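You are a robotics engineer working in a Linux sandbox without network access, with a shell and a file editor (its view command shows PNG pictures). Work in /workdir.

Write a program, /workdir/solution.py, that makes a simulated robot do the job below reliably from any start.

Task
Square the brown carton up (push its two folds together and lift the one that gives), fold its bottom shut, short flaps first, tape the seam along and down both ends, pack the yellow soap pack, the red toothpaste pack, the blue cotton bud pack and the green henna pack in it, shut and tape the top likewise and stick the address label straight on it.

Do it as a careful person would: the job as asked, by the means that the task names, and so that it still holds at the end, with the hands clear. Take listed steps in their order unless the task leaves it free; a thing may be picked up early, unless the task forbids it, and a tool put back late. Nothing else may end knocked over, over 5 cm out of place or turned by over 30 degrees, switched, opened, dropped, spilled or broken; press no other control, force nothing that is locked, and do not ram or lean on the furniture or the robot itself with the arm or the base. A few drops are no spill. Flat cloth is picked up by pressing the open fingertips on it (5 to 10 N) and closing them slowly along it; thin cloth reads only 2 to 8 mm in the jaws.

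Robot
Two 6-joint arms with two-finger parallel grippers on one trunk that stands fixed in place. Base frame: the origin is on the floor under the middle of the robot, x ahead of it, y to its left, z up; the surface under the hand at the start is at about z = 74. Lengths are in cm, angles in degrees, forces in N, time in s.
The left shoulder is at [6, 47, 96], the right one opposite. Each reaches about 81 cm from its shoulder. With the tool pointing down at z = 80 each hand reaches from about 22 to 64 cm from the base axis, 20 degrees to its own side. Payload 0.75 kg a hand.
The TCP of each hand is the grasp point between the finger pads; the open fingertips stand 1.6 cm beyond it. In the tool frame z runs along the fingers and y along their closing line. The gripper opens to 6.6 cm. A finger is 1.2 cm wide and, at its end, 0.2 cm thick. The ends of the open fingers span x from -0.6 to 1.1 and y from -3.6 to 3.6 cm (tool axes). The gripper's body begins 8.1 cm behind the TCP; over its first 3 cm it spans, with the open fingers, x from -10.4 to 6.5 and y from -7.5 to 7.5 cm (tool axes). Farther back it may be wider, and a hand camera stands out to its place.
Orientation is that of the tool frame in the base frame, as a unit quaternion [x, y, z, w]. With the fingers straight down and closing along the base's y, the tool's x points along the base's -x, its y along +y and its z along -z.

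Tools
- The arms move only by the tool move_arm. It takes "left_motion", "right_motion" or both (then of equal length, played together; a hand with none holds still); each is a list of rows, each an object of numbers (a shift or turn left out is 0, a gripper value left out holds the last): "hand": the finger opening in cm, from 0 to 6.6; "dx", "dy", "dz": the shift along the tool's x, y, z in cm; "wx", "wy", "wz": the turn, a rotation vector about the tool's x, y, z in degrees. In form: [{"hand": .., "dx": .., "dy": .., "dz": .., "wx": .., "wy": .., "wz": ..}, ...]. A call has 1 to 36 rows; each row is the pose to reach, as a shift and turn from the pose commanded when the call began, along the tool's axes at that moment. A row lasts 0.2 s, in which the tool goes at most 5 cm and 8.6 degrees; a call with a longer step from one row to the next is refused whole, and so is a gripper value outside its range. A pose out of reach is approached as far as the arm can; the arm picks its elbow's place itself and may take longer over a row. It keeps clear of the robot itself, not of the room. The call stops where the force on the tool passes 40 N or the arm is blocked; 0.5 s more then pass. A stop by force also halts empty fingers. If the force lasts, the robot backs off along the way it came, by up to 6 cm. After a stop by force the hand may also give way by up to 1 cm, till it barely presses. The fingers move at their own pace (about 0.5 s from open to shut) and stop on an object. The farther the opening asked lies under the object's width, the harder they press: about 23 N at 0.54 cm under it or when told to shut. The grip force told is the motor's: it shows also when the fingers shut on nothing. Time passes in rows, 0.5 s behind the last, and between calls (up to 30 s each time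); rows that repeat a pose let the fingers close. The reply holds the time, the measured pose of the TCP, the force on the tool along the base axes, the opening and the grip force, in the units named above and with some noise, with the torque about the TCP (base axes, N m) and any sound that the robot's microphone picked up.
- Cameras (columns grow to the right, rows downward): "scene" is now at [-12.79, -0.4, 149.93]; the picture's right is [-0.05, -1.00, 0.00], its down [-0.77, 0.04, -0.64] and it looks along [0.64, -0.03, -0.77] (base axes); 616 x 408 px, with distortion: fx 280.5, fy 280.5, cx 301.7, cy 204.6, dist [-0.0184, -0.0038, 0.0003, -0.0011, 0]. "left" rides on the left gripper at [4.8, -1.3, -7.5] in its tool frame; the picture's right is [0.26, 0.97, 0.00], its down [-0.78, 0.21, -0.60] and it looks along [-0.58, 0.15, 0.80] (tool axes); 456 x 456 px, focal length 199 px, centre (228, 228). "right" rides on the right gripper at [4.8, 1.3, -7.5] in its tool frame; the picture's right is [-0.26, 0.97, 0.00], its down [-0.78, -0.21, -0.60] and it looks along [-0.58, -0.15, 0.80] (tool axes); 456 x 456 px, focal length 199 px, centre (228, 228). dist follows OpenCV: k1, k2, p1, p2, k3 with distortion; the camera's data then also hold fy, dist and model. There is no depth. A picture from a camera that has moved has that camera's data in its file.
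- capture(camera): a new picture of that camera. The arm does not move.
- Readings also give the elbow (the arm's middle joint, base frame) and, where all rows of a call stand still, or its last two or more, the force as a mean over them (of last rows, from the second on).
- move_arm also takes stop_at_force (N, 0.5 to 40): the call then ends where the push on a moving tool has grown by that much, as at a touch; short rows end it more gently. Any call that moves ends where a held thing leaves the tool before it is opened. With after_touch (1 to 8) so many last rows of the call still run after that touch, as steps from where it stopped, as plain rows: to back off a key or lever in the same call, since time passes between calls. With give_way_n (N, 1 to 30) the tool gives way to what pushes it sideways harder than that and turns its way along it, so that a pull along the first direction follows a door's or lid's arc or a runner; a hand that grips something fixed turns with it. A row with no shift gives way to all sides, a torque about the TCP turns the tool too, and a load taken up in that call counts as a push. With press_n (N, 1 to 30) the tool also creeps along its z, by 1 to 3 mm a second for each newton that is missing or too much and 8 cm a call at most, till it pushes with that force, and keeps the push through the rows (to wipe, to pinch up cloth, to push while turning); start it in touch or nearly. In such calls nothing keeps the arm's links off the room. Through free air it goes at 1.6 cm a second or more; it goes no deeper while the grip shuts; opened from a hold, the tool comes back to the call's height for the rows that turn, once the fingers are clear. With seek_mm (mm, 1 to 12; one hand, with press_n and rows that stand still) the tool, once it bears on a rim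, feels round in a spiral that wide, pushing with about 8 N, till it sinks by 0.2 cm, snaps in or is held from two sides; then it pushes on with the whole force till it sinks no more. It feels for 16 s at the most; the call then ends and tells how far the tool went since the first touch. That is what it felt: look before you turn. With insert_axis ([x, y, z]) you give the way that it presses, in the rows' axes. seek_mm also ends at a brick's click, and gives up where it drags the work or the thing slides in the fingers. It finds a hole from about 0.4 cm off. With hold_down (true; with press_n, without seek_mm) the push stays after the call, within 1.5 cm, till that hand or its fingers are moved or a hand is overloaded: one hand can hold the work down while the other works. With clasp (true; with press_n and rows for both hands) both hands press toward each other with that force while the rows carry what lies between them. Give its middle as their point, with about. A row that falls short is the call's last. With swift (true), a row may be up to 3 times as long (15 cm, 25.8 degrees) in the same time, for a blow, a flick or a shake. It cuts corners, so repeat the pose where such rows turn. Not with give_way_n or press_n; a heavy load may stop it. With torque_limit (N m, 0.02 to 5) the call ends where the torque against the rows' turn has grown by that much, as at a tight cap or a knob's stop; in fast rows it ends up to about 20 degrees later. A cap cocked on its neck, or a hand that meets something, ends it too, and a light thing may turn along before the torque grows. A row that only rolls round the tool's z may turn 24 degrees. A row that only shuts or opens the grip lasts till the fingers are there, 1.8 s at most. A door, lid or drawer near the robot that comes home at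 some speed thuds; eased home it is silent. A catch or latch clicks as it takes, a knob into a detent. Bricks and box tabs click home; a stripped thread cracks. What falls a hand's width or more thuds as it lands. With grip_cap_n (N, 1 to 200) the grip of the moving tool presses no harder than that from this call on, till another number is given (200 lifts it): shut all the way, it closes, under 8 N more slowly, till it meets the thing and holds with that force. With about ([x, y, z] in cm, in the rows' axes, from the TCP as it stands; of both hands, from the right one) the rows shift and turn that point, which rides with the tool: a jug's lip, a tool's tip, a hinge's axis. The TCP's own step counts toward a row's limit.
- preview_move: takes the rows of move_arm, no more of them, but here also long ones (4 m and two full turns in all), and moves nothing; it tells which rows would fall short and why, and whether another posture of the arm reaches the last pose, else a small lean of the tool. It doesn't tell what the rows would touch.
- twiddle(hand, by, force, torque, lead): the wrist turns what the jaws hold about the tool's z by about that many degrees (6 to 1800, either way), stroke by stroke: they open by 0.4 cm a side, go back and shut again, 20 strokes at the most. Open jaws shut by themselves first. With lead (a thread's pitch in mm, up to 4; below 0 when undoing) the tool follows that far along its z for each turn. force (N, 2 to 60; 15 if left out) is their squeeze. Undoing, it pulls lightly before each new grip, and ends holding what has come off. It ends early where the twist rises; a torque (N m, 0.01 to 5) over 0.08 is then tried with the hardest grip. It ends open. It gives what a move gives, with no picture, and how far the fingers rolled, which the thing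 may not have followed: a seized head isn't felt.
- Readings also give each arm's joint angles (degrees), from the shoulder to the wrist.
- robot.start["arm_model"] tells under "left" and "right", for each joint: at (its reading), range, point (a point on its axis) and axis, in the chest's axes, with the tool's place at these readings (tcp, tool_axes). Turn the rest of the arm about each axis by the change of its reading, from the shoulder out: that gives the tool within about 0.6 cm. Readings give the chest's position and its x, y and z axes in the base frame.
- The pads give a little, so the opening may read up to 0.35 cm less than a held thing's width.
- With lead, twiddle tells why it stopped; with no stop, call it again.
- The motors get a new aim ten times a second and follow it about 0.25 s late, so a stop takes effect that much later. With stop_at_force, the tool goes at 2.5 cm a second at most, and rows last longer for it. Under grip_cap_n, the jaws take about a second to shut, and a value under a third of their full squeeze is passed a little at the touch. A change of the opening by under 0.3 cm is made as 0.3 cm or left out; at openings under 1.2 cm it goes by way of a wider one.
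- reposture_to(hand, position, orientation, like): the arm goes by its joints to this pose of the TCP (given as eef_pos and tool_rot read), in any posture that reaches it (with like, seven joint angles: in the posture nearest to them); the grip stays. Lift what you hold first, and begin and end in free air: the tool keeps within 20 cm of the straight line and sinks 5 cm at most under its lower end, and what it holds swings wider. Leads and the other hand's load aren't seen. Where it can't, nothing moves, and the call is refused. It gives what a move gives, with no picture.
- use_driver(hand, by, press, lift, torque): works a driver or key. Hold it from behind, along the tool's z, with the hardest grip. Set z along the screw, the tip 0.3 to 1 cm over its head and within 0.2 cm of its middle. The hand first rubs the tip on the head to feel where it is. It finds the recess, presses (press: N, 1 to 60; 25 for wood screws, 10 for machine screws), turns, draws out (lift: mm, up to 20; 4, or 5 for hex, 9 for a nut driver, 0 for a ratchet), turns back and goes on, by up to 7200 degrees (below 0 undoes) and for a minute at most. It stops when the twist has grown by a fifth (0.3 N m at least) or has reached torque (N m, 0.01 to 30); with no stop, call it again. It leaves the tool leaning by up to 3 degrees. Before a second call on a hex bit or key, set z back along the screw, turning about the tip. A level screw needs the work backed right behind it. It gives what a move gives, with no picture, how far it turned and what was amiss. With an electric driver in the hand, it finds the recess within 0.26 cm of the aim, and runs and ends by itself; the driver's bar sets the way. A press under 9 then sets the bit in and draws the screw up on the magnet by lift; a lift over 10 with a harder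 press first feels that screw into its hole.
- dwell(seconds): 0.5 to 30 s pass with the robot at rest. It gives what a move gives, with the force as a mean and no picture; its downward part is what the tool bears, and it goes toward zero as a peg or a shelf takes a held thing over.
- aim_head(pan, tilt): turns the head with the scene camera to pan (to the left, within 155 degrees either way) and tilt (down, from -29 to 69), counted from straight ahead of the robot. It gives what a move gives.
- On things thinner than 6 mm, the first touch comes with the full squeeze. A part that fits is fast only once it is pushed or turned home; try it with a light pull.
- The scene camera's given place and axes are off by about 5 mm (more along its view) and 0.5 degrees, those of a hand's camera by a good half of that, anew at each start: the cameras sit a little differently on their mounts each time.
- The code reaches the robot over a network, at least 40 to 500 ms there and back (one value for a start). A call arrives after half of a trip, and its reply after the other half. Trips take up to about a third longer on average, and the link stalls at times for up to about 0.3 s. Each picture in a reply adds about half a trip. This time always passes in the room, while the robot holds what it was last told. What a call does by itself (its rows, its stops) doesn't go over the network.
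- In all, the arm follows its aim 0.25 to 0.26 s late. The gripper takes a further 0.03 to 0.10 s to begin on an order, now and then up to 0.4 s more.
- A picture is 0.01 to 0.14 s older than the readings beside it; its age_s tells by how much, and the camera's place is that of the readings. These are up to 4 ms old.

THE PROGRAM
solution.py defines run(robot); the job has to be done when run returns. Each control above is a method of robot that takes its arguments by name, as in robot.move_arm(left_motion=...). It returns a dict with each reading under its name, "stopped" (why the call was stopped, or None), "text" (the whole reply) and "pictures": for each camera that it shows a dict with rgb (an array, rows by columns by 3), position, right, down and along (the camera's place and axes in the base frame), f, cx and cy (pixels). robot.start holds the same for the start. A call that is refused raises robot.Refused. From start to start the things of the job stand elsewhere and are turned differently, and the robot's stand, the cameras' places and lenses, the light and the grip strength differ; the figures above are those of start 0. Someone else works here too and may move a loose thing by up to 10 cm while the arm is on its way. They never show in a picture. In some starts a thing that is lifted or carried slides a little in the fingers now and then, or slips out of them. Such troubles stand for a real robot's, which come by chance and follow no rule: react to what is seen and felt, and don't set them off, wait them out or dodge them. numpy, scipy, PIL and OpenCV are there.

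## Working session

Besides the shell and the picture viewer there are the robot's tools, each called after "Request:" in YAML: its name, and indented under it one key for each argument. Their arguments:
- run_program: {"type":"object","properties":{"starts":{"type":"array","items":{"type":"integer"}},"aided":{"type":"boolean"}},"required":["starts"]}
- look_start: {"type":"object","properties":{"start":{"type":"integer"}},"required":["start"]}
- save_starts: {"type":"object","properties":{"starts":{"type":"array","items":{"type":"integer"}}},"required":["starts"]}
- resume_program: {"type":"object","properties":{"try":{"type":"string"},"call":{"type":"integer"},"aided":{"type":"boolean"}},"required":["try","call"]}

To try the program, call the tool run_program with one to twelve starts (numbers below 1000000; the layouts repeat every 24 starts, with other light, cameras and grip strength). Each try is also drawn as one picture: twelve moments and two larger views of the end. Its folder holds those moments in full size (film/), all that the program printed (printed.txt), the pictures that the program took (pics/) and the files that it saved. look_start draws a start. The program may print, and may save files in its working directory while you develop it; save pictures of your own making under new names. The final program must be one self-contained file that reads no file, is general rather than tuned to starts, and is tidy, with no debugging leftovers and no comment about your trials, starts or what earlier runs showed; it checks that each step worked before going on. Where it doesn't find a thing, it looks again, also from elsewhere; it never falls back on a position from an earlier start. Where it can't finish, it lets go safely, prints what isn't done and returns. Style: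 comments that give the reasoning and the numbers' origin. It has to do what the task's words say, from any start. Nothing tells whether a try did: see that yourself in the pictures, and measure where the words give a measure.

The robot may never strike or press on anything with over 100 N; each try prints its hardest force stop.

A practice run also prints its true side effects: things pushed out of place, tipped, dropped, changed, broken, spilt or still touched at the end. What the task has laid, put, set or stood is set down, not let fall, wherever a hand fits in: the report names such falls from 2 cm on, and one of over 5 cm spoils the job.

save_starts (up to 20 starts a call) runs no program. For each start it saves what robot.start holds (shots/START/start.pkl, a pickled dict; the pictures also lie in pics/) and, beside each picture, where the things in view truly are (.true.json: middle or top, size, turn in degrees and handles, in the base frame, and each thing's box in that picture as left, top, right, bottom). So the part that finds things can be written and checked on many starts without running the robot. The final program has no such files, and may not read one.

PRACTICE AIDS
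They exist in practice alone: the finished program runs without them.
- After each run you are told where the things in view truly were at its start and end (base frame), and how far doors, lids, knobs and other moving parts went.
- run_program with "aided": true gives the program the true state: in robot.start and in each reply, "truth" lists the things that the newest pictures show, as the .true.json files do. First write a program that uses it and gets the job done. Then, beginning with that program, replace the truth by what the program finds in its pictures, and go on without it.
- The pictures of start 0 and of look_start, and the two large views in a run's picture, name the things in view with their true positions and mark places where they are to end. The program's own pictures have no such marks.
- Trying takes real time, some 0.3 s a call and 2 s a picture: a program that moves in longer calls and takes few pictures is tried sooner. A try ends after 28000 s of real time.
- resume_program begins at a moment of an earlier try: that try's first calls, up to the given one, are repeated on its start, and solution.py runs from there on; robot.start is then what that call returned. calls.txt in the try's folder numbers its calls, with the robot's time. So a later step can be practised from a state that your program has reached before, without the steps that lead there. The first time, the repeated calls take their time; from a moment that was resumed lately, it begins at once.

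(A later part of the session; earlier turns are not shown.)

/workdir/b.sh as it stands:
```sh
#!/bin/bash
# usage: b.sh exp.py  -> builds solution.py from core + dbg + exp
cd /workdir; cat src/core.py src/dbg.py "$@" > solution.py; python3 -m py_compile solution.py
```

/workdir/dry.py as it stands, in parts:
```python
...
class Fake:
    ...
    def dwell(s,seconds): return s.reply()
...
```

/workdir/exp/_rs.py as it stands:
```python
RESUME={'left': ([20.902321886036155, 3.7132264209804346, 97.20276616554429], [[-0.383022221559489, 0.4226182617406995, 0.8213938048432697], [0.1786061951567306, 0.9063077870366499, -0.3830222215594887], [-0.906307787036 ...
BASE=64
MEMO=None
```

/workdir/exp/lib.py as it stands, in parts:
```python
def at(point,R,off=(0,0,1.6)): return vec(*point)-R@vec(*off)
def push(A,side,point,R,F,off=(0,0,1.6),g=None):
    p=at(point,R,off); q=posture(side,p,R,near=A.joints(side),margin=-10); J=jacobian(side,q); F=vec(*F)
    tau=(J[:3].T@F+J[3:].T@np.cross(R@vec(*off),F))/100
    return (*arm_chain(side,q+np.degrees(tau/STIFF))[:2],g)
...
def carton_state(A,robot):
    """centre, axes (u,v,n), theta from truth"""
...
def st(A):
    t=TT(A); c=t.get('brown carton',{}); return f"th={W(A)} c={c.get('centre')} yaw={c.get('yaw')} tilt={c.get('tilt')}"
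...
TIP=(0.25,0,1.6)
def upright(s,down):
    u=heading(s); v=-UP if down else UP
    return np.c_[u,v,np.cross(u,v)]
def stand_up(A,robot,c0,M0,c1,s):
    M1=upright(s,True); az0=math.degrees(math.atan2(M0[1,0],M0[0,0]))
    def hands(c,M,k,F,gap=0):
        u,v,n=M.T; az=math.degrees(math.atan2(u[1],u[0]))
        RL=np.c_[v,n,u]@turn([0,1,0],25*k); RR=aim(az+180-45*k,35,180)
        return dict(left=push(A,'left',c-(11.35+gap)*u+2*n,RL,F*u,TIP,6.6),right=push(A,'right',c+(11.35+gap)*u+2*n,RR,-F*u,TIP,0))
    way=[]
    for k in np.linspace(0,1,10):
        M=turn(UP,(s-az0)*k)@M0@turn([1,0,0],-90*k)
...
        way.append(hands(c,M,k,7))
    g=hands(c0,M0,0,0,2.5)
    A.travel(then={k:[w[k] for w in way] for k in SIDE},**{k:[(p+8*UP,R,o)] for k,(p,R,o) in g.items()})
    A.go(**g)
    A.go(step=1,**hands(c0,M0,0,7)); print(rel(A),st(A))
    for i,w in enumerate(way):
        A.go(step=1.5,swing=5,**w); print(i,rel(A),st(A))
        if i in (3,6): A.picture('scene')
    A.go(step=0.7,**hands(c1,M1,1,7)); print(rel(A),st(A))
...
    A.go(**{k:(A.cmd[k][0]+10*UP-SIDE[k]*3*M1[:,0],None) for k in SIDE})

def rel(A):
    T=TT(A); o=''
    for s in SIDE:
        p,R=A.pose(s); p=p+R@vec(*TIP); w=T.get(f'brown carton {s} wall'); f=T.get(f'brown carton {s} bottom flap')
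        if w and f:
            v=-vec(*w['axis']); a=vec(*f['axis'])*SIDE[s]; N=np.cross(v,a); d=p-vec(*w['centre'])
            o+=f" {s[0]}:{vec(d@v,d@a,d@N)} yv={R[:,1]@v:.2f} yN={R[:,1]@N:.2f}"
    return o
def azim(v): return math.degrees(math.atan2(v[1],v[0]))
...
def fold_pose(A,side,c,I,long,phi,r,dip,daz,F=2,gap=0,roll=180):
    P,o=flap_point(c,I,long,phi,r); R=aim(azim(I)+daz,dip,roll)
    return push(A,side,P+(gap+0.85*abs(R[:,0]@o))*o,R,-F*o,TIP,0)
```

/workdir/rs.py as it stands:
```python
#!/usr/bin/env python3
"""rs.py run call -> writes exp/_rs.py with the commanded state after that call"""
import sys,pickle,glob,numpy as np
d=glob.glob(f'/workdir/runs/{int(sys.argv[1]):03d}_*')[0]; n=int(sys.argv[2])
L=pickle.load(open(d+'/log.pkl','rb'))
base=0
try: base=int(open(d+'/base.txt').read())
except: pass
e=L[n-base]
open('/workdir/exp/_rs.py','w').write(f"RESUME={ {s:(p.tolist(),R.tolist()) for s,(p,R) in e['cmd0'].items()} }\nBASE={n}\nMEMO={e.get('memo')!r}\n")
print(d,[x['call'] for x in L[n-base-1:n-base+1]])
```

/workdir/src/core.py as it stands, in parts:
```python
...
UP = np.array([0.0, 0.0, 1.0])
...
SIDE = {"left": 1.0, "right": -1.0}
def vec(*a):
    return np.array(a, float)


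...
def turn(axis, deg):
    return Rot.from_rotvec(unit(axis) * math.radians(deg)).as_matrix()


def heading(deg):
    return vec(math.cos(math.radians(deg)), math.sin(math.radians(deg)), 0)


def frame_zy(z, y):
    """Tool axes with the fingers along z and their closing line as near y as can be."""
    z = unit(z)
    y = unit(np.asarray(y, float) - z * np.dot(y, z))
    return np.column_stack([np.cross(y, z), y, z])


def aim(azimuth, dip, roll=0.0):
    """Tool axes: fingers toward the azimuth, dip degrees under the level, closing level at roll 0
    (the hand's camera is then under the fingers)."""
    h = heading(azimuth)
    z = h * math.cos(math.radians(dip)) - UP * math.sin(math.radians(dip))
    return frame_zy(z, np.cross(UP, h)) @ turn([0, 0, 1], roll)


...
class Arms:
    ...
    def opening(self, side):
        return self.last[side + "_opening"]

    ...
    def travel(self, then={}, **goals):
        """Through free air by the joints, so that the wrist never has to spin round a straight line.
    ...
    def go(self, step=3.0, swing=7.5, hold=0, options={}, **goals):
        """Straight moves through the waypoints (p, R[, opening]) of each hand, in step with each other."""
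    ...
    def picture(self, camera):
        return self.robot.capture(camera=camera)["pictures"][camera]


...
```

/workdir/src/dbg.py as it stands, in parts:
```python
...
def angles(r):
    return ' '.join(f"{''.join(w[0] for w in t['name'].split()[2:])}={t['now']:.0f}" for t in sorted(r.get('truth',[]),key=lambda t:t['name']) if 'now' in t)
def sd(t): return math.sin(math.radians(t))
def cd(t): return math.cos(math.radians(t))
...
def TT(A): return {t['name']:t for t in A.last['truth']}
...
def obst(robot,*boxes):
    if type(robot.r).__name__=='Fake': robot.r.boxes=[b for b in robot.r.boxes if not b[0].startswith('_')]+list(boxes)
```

View /workdir/v/out.png

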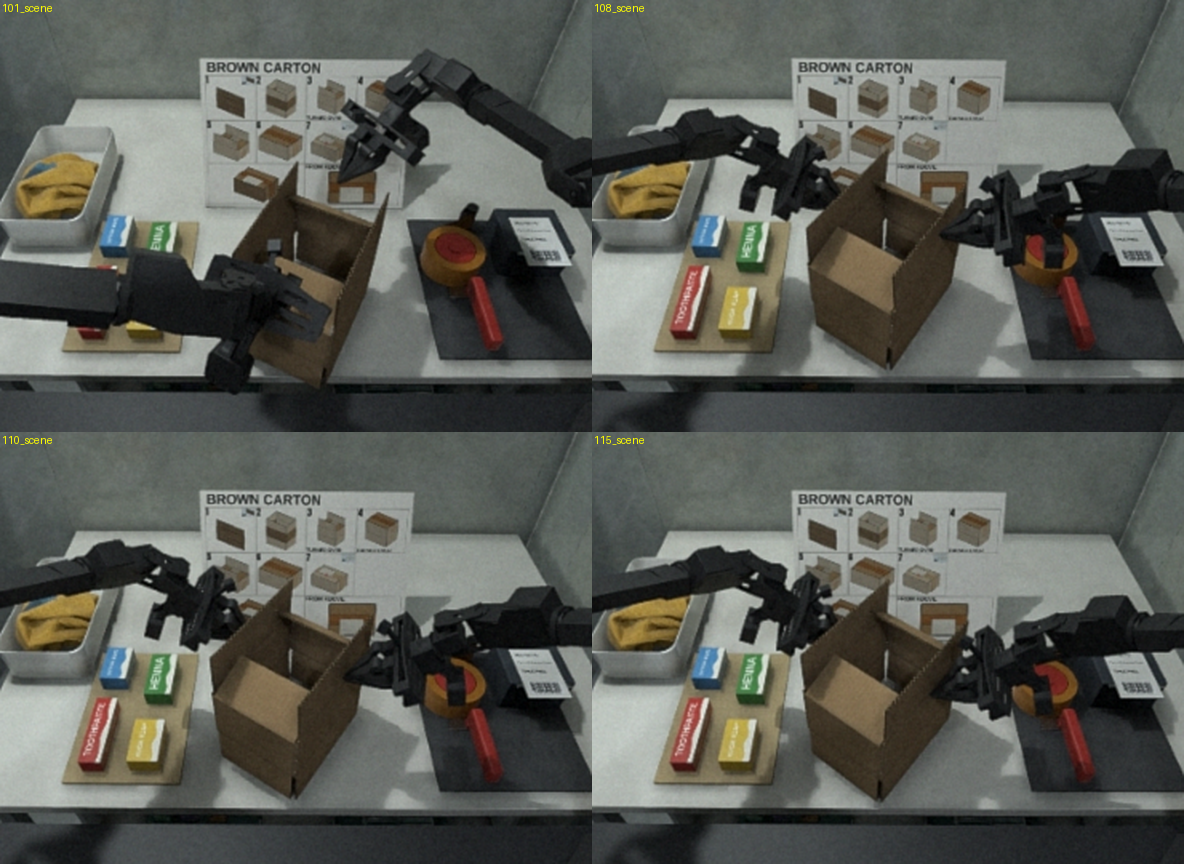

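```bash
cd /workdir
cat > exp/e15.py <<'E'
def exp(A,robot):
    c,M,th=carton_state(A,robot); u=M[:,0]; n=np.cross(UP,u); B=np.c_[u,n,UP]
    ang=lambda:TT(A)['brown carton left bottom flap']['now']
    def L(phi,r,dip,F=2,gap=0): return fold_pose(A,'left',c,u,False,phi,r,dip,0,F,gap)
    A.go(right=(A.cmd['right'][0]+vec(0,-12,4),None))
    for phi,dip,T in ((135,62,0),(135,62,4),(135,62,15),(150,72,0),(150,72,4),(165,85,0),(165,85,4)):
        s=A.go(step=1.5,left=[L(80,3.5,55),L(110,3.3,dip),L(phi,3.2,dip,3)]); a=ang()
        if T: A.last=robot.dwell(seconds=T)
        b=ang(); x=angles(A.last)
        A.go(step=1.5,left=[L(110,3.3,dip,0),L(60,4,55,0,0.5)]); print(phi,T,s,a,b,'->',ang(),x)
    A.last=robot.dwell(seconds=10); print(ang())
E
python3 rs.py 30 75; ./b.sh exp/_rs.py exp/lib.py exp/e15.py; sed -n 73,77p runs/030_start2/calls.txt; python3 dry.py 30 75 | grep '^   \[\|rror'
```

```text
/workdir/runs/030_start2 ['move_arm', 'capture']
73 114.9 s move_arm
74 115.1 s capture
75 117.3 s move_arm
76 117.5 s capture
77 119.2 s move_arm
   [12] n=10 l!! sp5 m-2(j4) pit49 jmp9 
   [13] n=8 l!! sp5 m-2(j4) pit51 jmp8 
   [14] n=10 l!! sp5 m-2(j4) pit49 jmp9 
   [15] n=8 l!! sp5 m-2(j4) pit51 jmp8 
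```

Request:
resume_program:
  try: "runs/030_start2"
  call: 75
  aided: true

```text
start 2: the program ran to its end; ended at 188 s after 21 calls; force stops 0; side effects: none; picture: runs/031_start2/film.png
truly, at the start (base frame, cm): brown carton middle [42.7, 1.5, 74.2], turned -90.0 degrees; yellow soap pack middle [35.3, 21.8, 76.4], turned 0.0 degrees; brown carton inside top [38.5, 1.5, 81.8], turned -90.0 degrees; red toothpaste pack middle [37.6, 30.8, 76.4], turned 0.0 degrees; blue cotton bud pack middle [52.8, 30.8, 76.6], turned 0.0 degrees; green henna pack middle [50.3, 21.8, 76.5], turned 0.0 degrees; address label middle [47.3, -48.0, 82.3], turned -90.0 degrees; beige parts board middle [43.8, 25.8, 74.4], turned -90.0 degrees; brown carton back bottom flap middle [34.1, -13.5, 75.1], turned to 0.0 degrees (shut 90.0, open 0.0); brown carton back wall middle [42.7, -13.5, 75.1], turned to 178.0 degrees (shut 90.0, open 0.0); brown carton front bottom flap middle [34.1, 1.5, 74.2], turned to 0.0 degrees (shut 90.0, open 0.0); brown carton left bottom flap middle [34.5, 5.0, 74.8], turned to 0.0 degrees (shut 90.0, open 0.0); brown carton left wall middle [42.7, 5.0, 74.8], turned to 2.0 degrees (shut 90.0, open 0.0); brown carton back top flap middle [51.4, -13.5, 75.1], turned to 0.0 degrees (shut 90.0, open 0.0); brown carton front top flap middle [51.4, 1.5, 74.2], turned to 0.0 degrees (shut 90.0, open 0.0); brown carton left top flap middle [51.0, 5.0, 74.8], turned to 0.0 degrees (shut 90.0, open 0.0)
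truly, at the end (base frame, cm): brown carton middle [28.8, -8.9, 86.4], turned -9.0 degrees; yellow soap pack middle [35.4, 22.1, 76.4], turned 0.0 degrees; brown carton inside top [29.9, -1.3, 90.6], turned -9.0 degrees; red toothpaste pack middle [37.6, 30.8, 76.4], turned 0.0 degrees; blue cotton bud pack middle [52.8, 30.8, 76.6], turned 0.0 degrees; green henna pack middle [50.3, 21.8, 76.5], turned 0.0 degrees; address label middle [47.3, -48.0, 82.3], turned -90.0 degrees; brown carton left bottom flap middle [22.7, -0.3, 92.1], turned to 69.8 degrees (shut 90.0, open 0.0); brown carton front bottom flap middle [28.8, -8.8, 95.0], turned to 1.4 degrees (shut 90.0, open 0.0); brown carton back bottom flap middle [31.6, 6.2, 95.0], turned to -0.4 degrees (shut 90.0, open 0.0); brown carton right bottom flap middle [38.4, -2.6, 93.3], turned to 49.5 degrees (shut 90.0, open 0.0); brown carton back wall middle [31.6, 6.2, 86.4], turned to 92.0 degrees (shut 90.0, open 0.0); brown carton left wall middle [19.1, 0.4, 86.4], turned to 88.0 degrees (shut 90.0, open 0.0); brown carton right wall middle [41.2, -3.1, 86.4], turned to 88.0 degrees (shut 90.0, open 0.0); brown carton front top flap middle [28.8, -8.9, 77.8], turned to -0.1 degrees (shut 90.0, open 0.0); brown carton left top flap middle [19.1, 0.4, 78.2], turned to -0.0 degrees (shut 90.0, open 0.0)
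truly, parts that move: brown carton back bottom flap turns from 90 (shut) to 0 (open) degrees: 0 at the start, -1.7 to 0.1 on the way, -0.4 at the end; brown carton back wall turns from 90 (shut) to 0 (open) degrees: 178 at the start, 89.4 to 178 on the way, 92 at the end; brown carton front bottom flap turns from 90 (shut) to 0 (open) degrees: 0 at the start, -2.1 to 3.8 on the way, 1.4 at the end; brown carton left bottom flap turns from 90 (shut) to 0 (open) degrees: 0 at the start, -0.1 to 127.8 on the way, 69.8 at the end; brown carton left wall turns from 90 (shut) to 0 (open) degrees: 2 at the start, 2 to 90.6 on the way, 88 at the end; brown carton back top flap turns from 90 (shut) to 0 (open) degrees: 0 at the start, 0 to 0.8 on the way, 0.8 at the end; brown carton front top flap turns from 90 (shut) to 0 (open) degrees: 0 at the start, -0.1 to 3.8 on the way, -0.1 at the end; brown carton left top flap turns from 90 (shut) to 0 (open) degrees: 0 at the start, 0 to 0 on the way, -0 at the end
carton [36.1 -5.6 86.4] u [0.9, -0.43, 0.0] v [0.0, 0.0, -1.0] 87.6 res 0.1 bbf=0 bw=92 fbf=1 lbf=73 ltf=-0 lw=88 rbf=50 rtf=1 rw=88
135 0 None 115.9 115.9 -> 78.9 bbf=0 btf=1 bw=92 fbf=1 ftf=1 lbf=116 ltf=-0 lw=88 rbf=50
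135 4 None 115.9 117.6 -> 79.0 bbf=-1 btf=1 bw=91 fbf=0 ftf=1 lbf=118 ltf=-0 lw=89 rbf=50
135 15 None 113.4 116.6 -> 81.1 bbf=-1 btf=1 bw=93 fbf=-1 ftf=1 lbf=117 ltf=-0 lw=87 rbf=50
150 0 None 119.4 119.4 -> 82.3 bbf=-2 btf=1 bw=92 fbf=-2 ftf=2 lbf=119 ltf=-0 lw=88 rbf=50
150 4 None 117.4 118.4 -> 82.9 bbf=-2 btf=1 bw=92 fbf=-2 ftf=1 lbf=118 ltf=-0 lw=88 rbf=50
165 0 None 126.6 126.6 -> 79.2 bbf=-2 btf=1 bw=91 fbf=-2 ftf=1 lbf=127 ltf=-0 lw=89 rbf=50 rw=89
165 4 None 92.6 93.0 -> 70.8 bbf=0 bw=90 fbf=3 ftf=4 lbf=93 ltf=-0 lw=90 rbf=50 rw=90
69.8
```

```bash
cd /workdir; cat > exp/e15.py <<'E'
def exp(A,robot):
    c,M,th=carton_state(A,robot); u=M[:,0]; n=np.cross(UP,u); B=np.c_[u,n,UP]
    obst(robot,('_L',c+7.7*n+8.5*UP,(10.7,.2,3.8),B),('_R',c-7.7*n+8.5*UP,(10.7,.2,3.8),B))
    ang=lambda:TT(A)['brown carton left bottom flap']['now']
    A.go(right=(A.cmd['right'][0]+vec(0,-12,4),None),left=(A.cmd['left'][0]+5*UP,None))
    R=frame_zy(-UP,u); P=c-11.2*u+4.4*UP-1.2*R[:,0]
    A.travel(left=(at(P+7*UP,R),R,6.6)); A.picture('scene')
    for g,T in ((6.6,0),(4.5,0),(4.5,8),(3,0),(3,8),(1.8,0),(1.8,8)):
        A.go(step=1.5,left=(at(P-2.8*UP,R),R,6.6)); a0=ang()
        s=A.go(left=(None,None,g),hold=1); a=ang()
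        if T: A.last=robot.dwell(seconds=T)
        b=ang(); x=f"o={A.opening('left')} f={A.last['left_finger_force']} "+st(A)
        A.go(step=1.5,left=[(None,None,6.6),(None,None,6.6),(at(P+4*UP,R),R,6.6)]); print(g,T,s,a0,a,b,'->',ang(),x)
    for i in range(3): A.last=robot.dwell(seconds=8); print(ang())
E
./b.sh exp/_rs.py exp/lib.py exp/e15.py; python3 dry.py 30 75 | grep '^   \[\|rror' | head -5
```

```text
   [4] n=7 l sp4 m32(j2) pit78 jmp3 _L=1.7 _R=1.8
   [5] n=2 l sp6 m32(j2) pit78 jmp0 _L=1.7 _R=1.8
   [6] n=7 l sp4 m32(j2) pit78 jmp3 _L=1.7 _R=1.8
   [7] n=5 l sp5 m32(j2) pit78 jmp3 _L=1.7 _R=1.8
   [8] n=2 l sp6 m32(j2) pit78 jmp0 _L=1.7 _R=1.8
```

Request:
resume_program:
  try: "runs/030_start2"
  call: 75
  aided: true

```text
start 2: the program ran to its end; ended at 219 s after 32 calls; force stops 0; side effects: none; picture: runs/032_start2/film.png
truly, at the start (base frame, cm): brown carton middle [42.7, 1.5, 74.2], turned -90.0 degrees; yellow soap pack middle [35.3, 21.8, 76.4], turned 0.0 degrees; brown carton inside top [38.5, 1.5, 81.8], turned -90.0 degrees; red toothpaste pack middle [37.6, 30.8, 76.4], turned 0.0 degrees; blue cotton bud pack middle [52.8, 30.8, 76.6], turned 0.0 degrees; green henna pack middle [50.3, 21.8, 76.5], turned 0.0 degrees; address label middle [47.3, -48.0, 82.3], turned -90.0 degrees; beige parts board middle [43.8, 25.8, 74.4], turned -90.0 degrees; brown carton back bottom flap middle [34.1, -13.5, 75.1], turned to 0.0 degrees (shut 90.0, open 0.0); brown carton back wall middle [42.7, -13.5, 75.1], turned to 178.0 degrees (shut 90.0, open 0.0); brown carton front bottom flap middle [34.1, 1.5, 74.2], turned to 0.0 degrees (shut 90.0, open 0.0); brown carton left bottom flap middle [34.5,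 5.0, 74.8], turned to 0.0 degrees (shut 90.0, open 0.0); brown carton left wall middle [42.7, 5.0, 74.8], turned to 2.0 degrees (shut 90.0, open 0.0); brown carton back top flap middle [51.4, -13.5, 75.1], turned to 0.0 degrees (shut 90.0, open 0.0); brown carton front top flap middle [51.4, 1.5, 74.2], turned to 0.0 degrees (shut 90.0, open 0.0); brown carton left top flap middle [51.0, 5.0, 74.8], turned to 0.0 degrees (shut 90.0, open 0.0)
truly, at the end (base frame, cm): brown carton middle [36.5, -6.2, 86.4], turned -42.0 degrees; yellow soap pack middle [35.4, 22.1, 76.4], turned 0.0 degrees; brown carton inside top [41.7, -0.5, 90.6], turned -42.0 degrees; red toothpaste pack middle [37.6, 30.8, 76.4], turned 0.0 degrees; green henna pack middle [50.3, 21.8, 76.5], turned 0.0 degrees; address label middle [47.3, -48.0, 82.3], turned -90.0 degrees; brown carton front bottom flap middle [36.6, -6.1, 95.0], turned to 1.5 degrees (shut 90.0, open 0.0); brown carton left bottom flap middle [36.1, 4.6, 92.4], turned to 66.0 degrees (shut 90.0, open 0.0); brown carton left wall middle [33.5, 7.0, 86.4], turned to 89.3 degrees (shut 90.0, open 0.0); brown carton right bottom flap middle [47.9, -6.2, 93.3], turned to 49.7 degrees (shut 90.0, open 0.0); brown carton left top flap middle [33.5, 7.0, 78.2], turned to -0.0 degrees (shut 90.0, open 0.0); brown carton front top flap middle [36.5, -6.2, 77.8], turned to -0.5 degrees (shut 90.0, open 0.0); brown carton right wall middle [50.0, -8.1, 86.4], turned to 89.3 degrees (shut 90.0, open 0.0); brown carton back bottom flap middle [47.0, 5.0, 95.0], turned to 0.0 degrees (shut 90.0, open 0.0); brown carton back wall middle [47.0, 5.0, 86.4], turned to 90.7 degrees (shut 90.0, open 0.0); red tape gun middle [43.8, -34.2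, 77.7], turned 0.0 degrees
truly, parts that move: brown carton back bottom flap turns from 90 (shut) to 0 (open) degrees: 0 at the start, 0 to 0 on the way, 0 at the end; brown carton back wall turns from 90 (shut) to 0 (open) degrees: 178 at the start, 90.6 to 178 on the way, 90.7 at the end; brown carton front bottom flap turns from 90 (shut) to 0 (open) degrees: 0 at the start, 0 to 1.6 on the way, 1.5 at the end; brown carton left bottom flap turns from 90 (shut) to 0 (open) degrees: 0 at the start, 0 to 73 on the way, 66 at the end; brown carton left wall turns from 90 (shut) to 0 (open) degrees: 2 at the start, 2 to 89.4 on the way, 89.3 at the end; brown carton back top flap turns from 90 (shut) to 0 (open) degrees: 0 at the start, 0 to 0 on the way, 0 at the end; brown carton front top flap turns from 90 (shut) to 0 (open) degrees: 0 at the start, -0.5 to 0 on the way, -0.5 at the end; brown carton left top flap turns from 90 (shut) to 0 (open) degrees: 0 at the start, 0 to 0 on the way, -0 at the end
carton [36.1 -5.6 86.4] u [0.9, -0.43, 0.0] v [0.0, 0.0, -1.0] 87.6 res 0.1 bbf=0 bw=92 fbf=1 lbf=73 ltf=-0 lw=88 rbf=50 rtf=1 rw=88
6.6 0 None 66.1 66.1 66.1 -> 66.1 o=6.6 f=0.0 th=89.3 c=[36.5, -6.5, 86.4] yaw=-41.0 tilt=90
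4.5 0 None 66.1 66.1 66.1 -> 66.0 o=4.5 f=0.0 th=89.3 c=[36.5, -6.4, 86.4] yaw=-42.0 tilt=90
4.5 8 None 66.0 66.0 66.0 -> 66.0 o=4.5 f=0.0 th=89.2 c=[36.5, -6.3, 86.4] yaw=-42.0 tilt=90
3 0 None 66.0 66.0 66.0 -> 66.0 o=3.0 f=0.0 th=89.4 c=[36.6, -6.3, 86.4] yaw=-42.0 tilt=90
3 8 None 66.0 66.0 66.0 -> 66.0 o=3.0 f=0.1 th=89.4 c=[36.6, -6.3, 86.4] yaw=-42.0 tilt=90
1.8 0 None 66.0 66.0 66.0 -> 66.0 o=1.8 f=0.0 th=89.3 c=[36.5, -6.2, 86.4] yaw=-42.0 tilt=90
1.8 8 None 66.0 66.0 66.0 -> 66.0 o=1.8 f=0.1 th=89.3 c=[36.5, -6.2, 86.4] yaw=-42.0 tilt=90
66.0
66.0
66.0
```

```bash
cd /workdir; python3 - <<'E'
s=open('exp/e15.py').read()
s=s.replace("A.travel(left=(at(P+7*UP,R),R,6.6)); A.picture('scene')","A.travel(left=[(at(P+11*UP-4*u+6*n,R),R,6.6)]); A.go(left=[(at(P+10*UP,R),R),(at(P+7*UP,R),R)]); c2,_,_=carton_state(A,robot)\n    if np.linalg.norm(c2-c)>1: return")
s=s.replace("left=(A.cmd['left'][0]+5*UP,None))","left=(A.cmd['left'][0]+7*UP-3*u,None))")
s=s.replace("((6.6,0),(4.5,0),(4.5,8),(3,0),(3,8),(1.8,0),(1.8,8))","((6.6,0),(4.5,0),(3,0),(3,8),(1.8,0),(0.5,8))").replace("for i in range(3): A.last=robot.dwell(seconds=8)","for i in range(3): A.last=robot.dwell(seconds=5)")
open('exp/e15.py','w').write(s)
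E
./b.sh exp/_rs.py exp/lib.py exp/e15.py; python3 dry.py 30 75 -v | grep '^   \[\|rror' | head -5
```

```text
   [1] n=5 l sp14 m39(j4) pit51 jmp4  | r sp4 m24(j5) pit96 jmp4 
   [2] n=36 l sp8 m38(j5) pit2 jmp4 
   [3] n=1 l sp7 m34(j5) pit92 jmp4 
   [4] n=4 l sp2 m23(j5) pit95 jmp13 
   [5] n=7 l sp4 m32(j2) pit78 jmp3 _L=1.7 _R=1.8
```

Request:
resume_program:
  try: "runs/030_start2"
  call: 75
  aided: true

```text
start 2: the program ran to its end; ended at 199 s after 29 calls; force stops 0; side effects: none; picture: runs/033_start2/film.png
truly, at the start (base frame, cm): brown carton middle [42.7, 1.5, 74.2], turned -90.0 degrees; yellow soap pack middle [35.3, 21.8, 76.4], turned 0.0 degrees; brown carton inside top [38.5, 1.5, 81.8], turned -90.0 degrees; red toothpaste pack middle [37.6, 30.8, 76.4], turned 0.0 degrees; blue cotton bud pack middle [52.8, 30.8, 76.6], turned 0.0 degrees; green henna pack middle [50.3, 21.8, 76.5], turned 0.0 degrees; address label middle [47.3, -48.0, 82.3], turned -90.0 degrees; beige parts board middle [43.8, 25.8, 74.4], turned -90.0 degrees; brown carton back bottom flap middle [34.1, -13.5, 75.1], turned to 0.0 degrees (shut 90.0, open 0.0); brown carton back wall middle [42.7, -13.5, 75.1], turned to 178.0 degrees (shut 90.0, open 0.0); brown carton front bottom flap middle [34.1, 1.5, 74.2], turned to 0.0 degrees (shut 90.0, open 0.0); brown carton left bottom flap middle [34.5, 5.0, 74.8], turned to 0.0 degrees (shut 90.0, open 0.0); brown carton left wall middle [42.7, 5.0, 74.8], turned to 2.0 degrees (shut 90.0, open 0.0); brown carton back top flap middle [51.4, -13.5, 75.1], turned to 0.0 degrees (shut 90.0, open 0.0); brown carton front top flap middle [51.4, 1.5, 74.2], turned to 0.0 degrees (shut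 90.0, open 0.0); brown carton left top flap middle [51.0, 5.0, 74.8], turned to 0.0 degrees (shut 90.0, open 0.0)
truly, at the end (base frame, cm): brown carton middle [32.2, -10.3, 86.4], turned -29.0 degrees; yellow soap pack middle [35.4, 22.1, 76.4], turned 0.0 degrees; brown carton inside top [35.9, -3.5, 90.6], turned -29.0 degrees; red toothpaste pack middle [37.6, 30.8, 76.4], turned 0.0 degrees; blue cotton bud pack middle [52.8, 30.8, 76.6], turned 0.0 degrees; green henna pack middle [50.3, 21.8, 76.5], turned 0.0 degrees; address label middle [47.3, -48.0, 82.3], turned -90.0 degrees; brown carton left bottom flap middle [29.5, -0.2, 89.9], turned to 104.6 degrees (shut 90.0, open 0.0); brown carton left wall middle [26.3, 1.7, 86.4], turned to 87.8 degrees (shut 90.0, open 0.0); brown carton front bottom flap middle [32.2, -10.3, 95.0], turned to -0.3 degrees (shut 90.0, open 0.0); brown carton back bottom flap middle [40.0, 2.9, 95.0], turned to 0.0 degrees (shut 90.0, open 0.0); brown carton left top flap middle [26.3, 1.7, 78.2], turned to -0.0 degrees (shut 90.0, open 0.0); brown carton back wall middle [40.0, 2.9, 86.4], turned to 92.2 degrees (shut 90.0, open 0.0); brown carton right bottom flap middle [43.4, -7.6, 93.3], turned to 49.3 degrees (shut 90.0, open 0.0); brown carton front top flap middle [32.2, -10.3, 77.8], turned to 0.4 degrees (shut 90.0, open 0.0); brown carton right wall middle [45.9, -9.0, 86.4], turned to 87.8 degrees (shut 90.0, open 0.0)
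truly, parts that move: brown carton back bottom flap turns from 90 (shut) to 0 (open) degrees: 0 at the start, 0 to 0 on the way, 0 at the end; brown carton back wall turns from 90 (shut) to 0 (open) degrees: 178 at the start, 91.6 to 178 on the way, 92.2 at the end; brown carton front bottom flap turns from 90 (shut) to 0 (open) degrees: 0 at the start, -0.3 to 1.1 on the way, -0.3 at the end; brown carton left bottom flap turns from 90 (shut) to 0 (open) degrees: 0 at the start, 0 to 172 on the way, 104.6 at the end; brown carton left wall turns from 90 (shut) to 0 (open) degrees: 2 at the start, 2 to 88.4 on the way, 87.8 at the end; brown carton back top flap turns from 90 (shut) to 0 (open) degrees: 0 at the start, 0 to 1.2 on the way, 1 at the end; brown carton front top flap turns from 90 (shut) to 0 (open) degrees: 0 at the start, 0 to 0.4 on the way, 0.4 at the end; brown carton left top flap turns from 90 (shut) to 0 (open) degrees: 0 at the start, 0 to 0 on the way, -0 at the end
carton [36.1 -5.6 86.4] u [0.9, -0.43, 0.0] v [0.0, 0.0, -1.0] 87.6 res 0.1 bbf=0 bw=92 fbf=1 lbf=73 ltf=-0 lw=88 rbf=50 rtf=1 rw=88
carton [36.1 -5.6 86.4] u [0.9, -0.43, -0.0] v [-0.0, -0.0, -1.0] 87.6 res 0.1 bbf=0 bw=92 fbf=1 ftf=0 lbf=73 ltf=-0 lw=88 rbf=50 rw=88
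6.6 0 None 127.6 128.5 128.5 -> 82.3 o=6.6 f=0.0 th=87.5 c=[32.6, -12.4, 86.4] yaw=-25.0 tilt=90
4.5 0 None 121.6 130.4 130.4 -> 79.8 o=4.38 f=0.2 th=87.3 c=[30.9, -11.5, 86.4] yaw=-27.0 tilt=90
3 0 None 117.4 143.6 143.6 -> 85.8 o=2.85 f=1.4 th=87.3 c=[31.8, -11.5, 86.4] yaw=-27.0 tilt=90
3 8 None 118.3 139.1 140.8 -> 86.9 o=3.03 f=1.4 th=87.4 c=[31.7, -11.1, 86.4] yaw=-28.0 tilt=90
1.8 0 None 119.7 156.1 156.1 -> 88.8 o=1.83 f=1.2 th=87.8 c=[32.6, -11.1, 86.4] yaw=-28.0 tilt=90
0.5 8 None 120.4 172.0 172.0 -> 104.6 o=0.69 f=17.6 th=88.4 c=[33.3, -10.9, 86.4] yaw=-28.0 tilt=90
104.6
104.6
104.6
```

```bash
cd /workdir
python3 - <<'E'
s=open('exp/lib.py').read()
a=s.index("def stand_up"); b=s.index("def rel(A)")
s=s[:a]+'''def both(way): return {k:[w[k] for w in way] for k in way[0]}
def stand_up(A,robot,c0,M0,c1,s):
    M1=upright(s,True); az0=azim(M0[:,0])
    def hands(c,M,k,F,gap=0):
        u,v,n=M.T
        RL=np.c_[v,n,u]@turn([0,1,0],20*k); RR=aim(azim(-u),30,180)
        return dict(left=push(A,'left',c-(11.8+gap)*u+2*n,RL,F*u,TIP,6.6),right=push(A,'right',c+(11.8+gap)*u+2*n,RR,-F*u,TIP,0))
    way=[]
    for k in np.linspace(0,1,10):
        M=turn(UP,(s-az0)*k)@M0@turn([1,0,0],-90*k)
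        c=c0+(c1-c0)*k; c[2]=74+7.85*cd(90*k)+12.3*sd(90*k)+4
        way.append(hands(c,M,k,8))
    g=hands(c0,M0,0,0,2.2)
    A.travel(then=both(way),**{k:[(p+8*UP,R,o)] for k,(p,R,o) in g.items()})
    A.go(**g)
    A.go(step=1,**hands(c0,M0,0,8)); print(rel(A),st(A))
    A.go(step=1.5,swing=5,**both(way)); print(rel(A),st(A))
    A.go(step=0.7,**hands(c1,M1,1,8)); print(rel(A),st(A))
    A.go(step=1,**hands(c1,M1,1,0,3)); print(rel(A),st(A))
    A.go(**{k:(A.cmd[k][0]+10*UP-SIDE[k]*4*M1[:,0],None) for k in SIDE})
def short_flaps(A,robot,c,u,c1,s1):
    def hands(c,u,out,h,g):
        o={}
        for k in SIDE:
            R=frame_zy(-UP,-u)
            o[k]=(at(c-SIDE[k]*(11.2+out)*u+(4.42+h)*UP-1.2*R[:,0],R),R,g)
        return o
    s0=azim(u); yaw=[hands(c+(c1-c)*k,heading(s0+(s1-s0)*k),0,-2.2,0.6) for k in np.linspace(0,1,8)]
    A.travel(then=both(yaw),**hands(c,u,7,6,6.6))
    A.go(step=1,**both([hands(c,u,o,h,6.6) for o,h in ((5.5,5),(2,4.6),(0,3),(-0.3,0.5),(0,-2.2))])); print(angles(A.last),st(A))
    A.go(hold=1,**hands(c,u,0,-2.2,0.6)); print(angles(A.last),st(A),A.opening('left'),A.opening('right'))
    A.go(step=1.5,swing=5,**both(yaw)); print(angles(A.last),st(A))
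    u=heading(s1)
    A.go(step=1.5,**both([hands(c1,u,0,h,g) for h,g in ((-2.2,2),(-2.2,4),(-2.2,6),(4,6))])); print(angles(A.last),st(A))
    A.go(**{k:[(A.cmd[k][0]+7*UP+vec(0,SIDE[k]*3,0),None),(A.cmd[k][0]+8*UP+vec(0,SIDE[k]*17,0),None)] for k in SIDE})
def long_flaps(A,robot,c,u):
    n=np.cross(UP,u)
    def lg(phi,r,dip,F=1.5,gap=0): return dict(left=fold_pose(A,'left',c,-n,True,phi,r,dip,10,F,gap),right=fold_pose(A,'right',c,n,True,phi,r,dip,10,F,gap))
    way=[lg(*w) for w in ((0,5,30),(30,5,35),(60,4.5,38),(80,4.2,40),(92,4,42))]
    A.travel(then=both(way),**lg(0,7,30,0,7))
    A.go(**lg(0,5,30,0,2))
    for w in way: s=A.go(step=1,**w); print(s,angles(A.last),st(A))
    A.picture('scene')
    A.go(step=1,**both([lg(70,4.5,42,0),lg(45,5,40,0,1),lg(20,8,40,0,6)]))
'''+s[b:]
open('exp/lib.py','w').write(s)
E
cat > exp/e16.py <<'E'
def exp(A,robot):
    c,M,th=carton_state(A,robot); dry=type(robot.r).__name__=='Fake'
    stand_up(A,robot,c,M,vec(37,-6,86.3),-90)
    c,M,th=carton_state(A,robot)
    if dry: c,M=vec(37,-6,86.3),upright(-90,True)
    short_flaps(A,robot,c,M[:,0],vec(36,-6,86.3),-15)
    c,M,th=carton_state(A,robot)
    if dry: c,M=vec(36,-6,86.3),upright(-15,True)
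    long_flaps(A,robot,c,M[:,0])
    carton_state(A,robot); A.last=robot.dwell(seconds=0.5)
E
python3 rs.py 27 45; ./b.sh exp/_rs.py exp/lib.py exp/e16.py; python3 dry.py 27 45 -v | grep '^   \[\|rror'
```

```text
/workdir/runs/027_start2 ['move_arm', 'capture']
   [1] n=25 l sp24 m32(j5) pit1 jmp5  | r sp23 m53(j3) pit62 jmp5 
   [2] n=3 l sp22 m23(j2) pit75 jmp5  | r sp28 m45(j2) pit61 jmp5 roll=1.8 handle=1.3
   [3] n=5 l sp21 m22(j2) pit76 jmp1  | r sp28 m45(j2) pit59 jmp1 roll=1.9 handle=0.7
   [4] n=30 l sp21 m24(j2) pit53 jmp5  | r sp25 m47(j2) pit57 jmp3 handle=2.0
   [5] n=6 l sp21 m37(j2) pit54 jmp1  | r sp26 m47(j2) pit56 jmp1 
   [6] n=6 l sp22 m38(j2) pit55 jmp1  | r sp26 m47(j2) pit57 jmp1 
   [7] n=4 l sp23 m43(j2) pit58 jmp5  | r sp26 m52(j2) pit60 jmp5 
   [8] n=19 l sp8 m41(j5) pit1 jmp8  | r sp15 m49(j5) pit69 jmp5 
   [9] n=15 l sp4 m32(j2) pit79 jmp3  | r sp13 m49(j5) pit67 jmp2 
   [10] n=2 l sp6 m32(j2) pit79 jmp0  | r sp14 m49(j2) pit67 jmp0 
   [11] n=22 l sp6 m32(j2) pit74 jmp4  | r sp2 m20(j2) pit67 jmp4 
   [12] n=8 l sp4 m32(j6) pit79 jmp2  | r!! sp0 m15(j2) pit89 jmp7 
   [13] n=8 l sp4 m28(j5) pit87 jmp10  | r!! sp-1 m9(j3) pit95 jmp19 
   [14] n=25 l sp14 m42(j5) pit57 jmp7  | r sp7 m32(j5) pit56 jmp4 
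   [15] n=2 l sp17 m49(j2) pit51 jmp3  | r sp30 m45(j3) pit49 jmp5 
   [16] n=3 l sp16 m48(j2) pit49 jmp1  | r sp29 m48(j3) pit47 jmp1 
   [17] n=3 l sp14 m46(j2) pit46 jmp4  | r sp26 m52(j3) pit41 jmp4 
   [18] n=3 l sp14 m43(j2) pit44 jmp2  | r sp25 m57(j3) pit38 jmp1 
   [19] n=2 l sp13 m42(j2) pit43 jmp1  | r sp24 m60(j3) pit37 jmp1 
   [20] n=1 l sp13 m41(j2) pit43 jmp3  | r sp24 m60(j2) pit36 jmp3 
   [21] n=13 l sp13 m42(j2) pit43 jmp1  | r sp24 m56(j3) pit37 jmp2 
```

```bash
cd /workdir; sed -i 's/vec(36,-6,86.3),-15)/vec(35,-8,86.3),-20)/; s/vec(36,-6,86.3),upright(-15/vec(35,-8,86.3),upright(-20/' exp/e16.py; sed -i 's/(A.cmd\[k\]\[0\]+7\*UP+vec(0,SIDE\[k\]\*3,0),None),(A.cmd\[k\]\[0\]+8\*UP+vec(0,SIDE\[k\]\*17,0),None)/(A.cmd[k][0]+5.5*UP+vec(-1,SIDE[k]*2,0),None),(A.cmd[k][0]+6*UP+vec(0,SIDE[k]*17,0),None)/' exp/lib.py; ./b.sh exp/_rs.py exp/lib.py exp/e16.py; python3 dry.py 27 45 | grep '^   \[\|rror'
```

```text
   [2] n=3 l sp22 m23(j2) pit75 jmp5  | r sp28 m45(j2) pit61 jmp5 roll=1.8 handle=1.3
   [3] n=5 l sp21 m22(j2) pit76 jmp1  | r sp28 m45(j2) pit59 jmp1 roll=1.9 handle=0.7
   [4] n=30 l sp21 m24(j2) pit53 jmp5  | r sp25 m47(j2) pit57 jmp3 handle=2.0
```

Request:
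resume_program:
  try: "runs/027_start2"
  call: 45
  aided: true

```text
start 2: the program ran to its end; ended at 136 s after 27 calls; force stops 0; side effects: none; picture: runs/034_start2/film.png
truly, at the start (base frame, cm): brown carton middle [42.7, 1.5, 74.2], turned -90.0 degrees; yellow soap pack middle [35.3, 21.8, 76.4], turned 0.0 degrees; brown carton inside top [38.5, 1.5, 81.8], turned -90.0 degrees; red toothpaste pack middle [37.6, 30.8, 76.4], turned 0.0 degrees; blue cotton bud pack middle [52.8, 30.8, 76.6], turned 0.0 degrees; green henna pack middle [50.3, 21.8, 76.5], turned 0.0 degrees; address label middle [47.3, -48.0, 82.3], turned -90.0 degrees; beige parts board middle [43.8, 25.8, 74.4], turned -90.0 degrees; brown carton back bottom flap middle [34.1, -13.5, 75.1], turned to 0.0 degrees (shut 90.0, open 0.0); brown carton back wall middle [42.7, -13.5, 75.1], turned to 178.0 degrees (shut 90.0, open 0.0); brown carton front bottom flap middle [34.1, 1.5, 74.2], turned to 0.0 degrees (shut 90.0, open 0.0); brown carton left bottom flap middle [34.5, 5.0, 74.8], turned to 0.0 degrees (shut 90.0, open 0.0); brown carton left wall middle [42.7, 5.0, 74.8], turned to 2.0 degrees (shut 90.0, open 0.0); brown carton back top flap middle [51.4, -13.5, 75.1], turned to 0.0 degrees (shut 90.0, open 0.0); brown carton front top flap middle [51.4, 1.5, 74.2], turned to 0.0 degrees (shut 90.0, open 0.0); brown carton left top flap middle [51.0, 5.0, 74.8], turned to 0.0 degrees (shut 90.0, open 0.0)
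truly, at the end (base frame, cm): brown carton middle [31.9, -14.5, 86.4], turned -28.0 degrees; yellow soap pack middle [35.4, 22.1, 76.4], turned 0.0 degrees; brown carton inside top [35.5, -7.7, 90.6], turned -28.0 degrees; red toothpaste pack middle [37.6, 30.8, 76.4], turned 0.0 degrees; blue cotton bud pack middle [52.8, 30.8, 76.6], turned 0.0 degrees; green henna pack middle [50.3, 21.8, 76.5], turned 0.0 degrees; address label middle [47.3, -48.0, 82.3], turned -90.0 degrees; brown carton back bottom flap middle [38.7, -3.1, 94.4], turned to 33.3 degrees (shut 90.0, open 0.0); brown carton front bottom flap middle [32.9, -12.6, 94.3], turned to 34.9 degrees (shut 90.0, open 0.0); brown carton back wall middle [39.7, -1.3, 86.4], turned to 92.6 degrees (shut 90.0, open 0.0); brown carton left bottom flap middle [29.1, -4.5, 89.9], turned to 104.3 degrees (shut 90.0, open 0.0); brown carton right bottom flap middle [42.4, -11.2, 90.4], turned to 96.9 degrees (shut 90.0, open 0.0); brown carton left wall middle [25.9, -2.6, 86.4], turned to 87.4 degrees (shut 90.0, open 0.0); brown carton right wall middle [45.7, -13.1, 86.4], turned to 87.4 degrees (shut 90.0, open 0.0); brown carton back top flap middle [39.6, -1.3, 77.8], turned to 0.6 degrees (shut 90.0, open 0.0); brown carton front top flap middle [31.9, -14.5, 77.8], turned to 0.1 degrees (shut 90.0, open 0.0)
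truly, parts that move: brown carton back bottom flap turns from 90 (shut) to 0 (open) degrees: 0 at the start, -1.3 to 68.2 on the way, 33.3 at the end; brown carton back wall turns from 90 (shut) to 0 (open) degrees: 178 at the start, 87.7 to 178 on the way, 92.6 at the end; brown carton front bottom flap turns from 90 (shut) to 0 (open) degrees: 0 at the start, -1.5 to 70.4 on the way, 34.9 at the end; brown carton left bottom flap turns from 90 (shut) to 0 (open) degrees: 0 at the start, -0.1 to 172 on the way, 104.3 at the end; brown carton left wall turns from 90 (shut) to 0 (open) degrees: 2 at the start, 2 to 92.3 on the way, 87.4 at the end; brown carton back top flap turns from 90 (shut) to 0 (open) degrees: 0 at the start, -2.4 to 1 on the way, 0.6 at the end; brown carton front top flap turns from 90 (shut) to 0 (open) degrees: 0 at the start, 0 to 2.8 on the way, 0.1 at the end; brown carton left top flap turns from 90 (shut) to 0 (open) degrees: 0 at the start, 0 to 0 on the way, -0 at the end
carton [37.3 -9.4 81.9] u [0.03, -1.0, -0.0] v [1.0, 0.03, 0.0] 92.3 res 0.2 bbf=0 btf=-0 bw=88 lbf=-0 ltf=0 lw=92 rbf=0 rtf=1 rw=92
 l:[-1.2  1.8 -0.6] yv=-0.01 yN=-0.02 r:[-0.6  2.5  0.1] yv=1.00 yN=0.00 th=88.7 c=[37.8, -9.4, 74.2] yaw=-88.0 tilt=0
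 l:[-3.   2.1 -0.6] yv=-0.01 yN=-0.05 r:[0.4 2.6 0. ] yv=-0.04 yN=-0.06 th=84.3 c=[28.8, -6.0, 89.2] yaw=-88.0 tilt=92
 l:[-0.1  2.7 -0.7] yv=-0.00 yN=-0.05 r:[0.4 2.7 0.1] yv=-0.02 yN=-0.05 th=84.4 c=[28.9, -5.9, 86.9] yaw=-88.0 tilt=90
 l:[ 1.3  3.1 -3.8] yv=0.01 yN=-0.07 r:[-0.   3.3  3. ] yv=-0.01 yN=-0.08 th=84.3 c=[28.2, -5.5, 86.4] yaw=-89.0 tilt=90
carton [35.8 -6.1 86.4] u [0.02, -1.0, 0.0] v [-0.0, -0.0, -1.0] 84.3 res 0.1 bbf=0 fbf=1 lbf=-0 ltf=0 lw=84 rbf=0 rtf=1 rw=84
bbf=-1 bw=93 fbf=-2 lbf=123 ltf=0 lw=87 rbf=105 rtf=1 rw=87 th=87.4 c=[28.4, -6.1, 86.4] yaw=-90.0 tilt=90
bbf=-1 bw=92 fbf=-1 lbf=172 ltf=-0 lw=88 rbf=147 rtf=1 rw=88 th=88.0 c=[28.6, -5.8, 86.4] yaw=-90.0 tilt=90 0.63 1.11
bbf=-1 bw=92 fbf=-1 lbf=172 ltf=-0 lw=88 rbf=161 rtf=1 rw=88 th=87.7 c=[31.7, -14.3, 86.4] yaw=-28.0 tilt=90
bbf=-1 bw=93 fbf=-1 lbf=108 ltf=-0 lw=87 rbf=108 rtf=1 rw=87 th=87.3 c=[31.6, -14.3, 86.4] yaw=-26.0 tilt=90
carton [35.3 -7.6 86.4] u [0.9, -0.44, 0.0] v [0.0, -0.0, -1.0] 87.3 res 0.1 bbf=-1 bw=93 fbf=-1 lbf=108 lw=87 rbf=108 rtf=1 rw=87
None bbf=-0 btf=0 bw=93 fbf=-1 ftf=0 lbf=105 lw=87 rbf=105 rw=87 th=87.3 c=[31.3, -14.9, 86.4] yaw=-26.0 tilt=90
None bbf=15 btf=0 bw=93 fbf=22 ftf=0 lbf=105 lw=87 rbf=105 rw=87 th=87.3 c=[31.9, -14.5, 86.4] yaw=-28.0 tilt=90
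None bbf=40 btf=-1 bw=93 fbf=46 ftf=2 lbf=105 lw=87 rbf=105 rw=87 th=87.3 c=[31.8, -14.7, 86.4] yaw=-28.0 tilt=90
None bbf=55 btf=-2 bw=93 fbf=62 ftf=3 lbf=105 lw=87 rbf=105 rw=87 th=87.3 c=[31.8, -14.8, 86.4] yaw=-28.0 tilt=90
None bbf=67 btf=-2 bw=93 fbf=70 ftf=3 lbf=105 lw=87 rbf=105 rw=87 th=87.3 c=[31.8, -14.8, 86.4] yaw=-28.0 tilt=90
carton [35.8 -7.9 86.4] u [0.88, -0.47, 0.0] v [-0.0, -0.0, -1.0] 87.4 res 0.1 bbf=33 btf=1 bw=93 fbf=35 ftf=0 lbf=104 lw=87 rbf=97 rw=87
```

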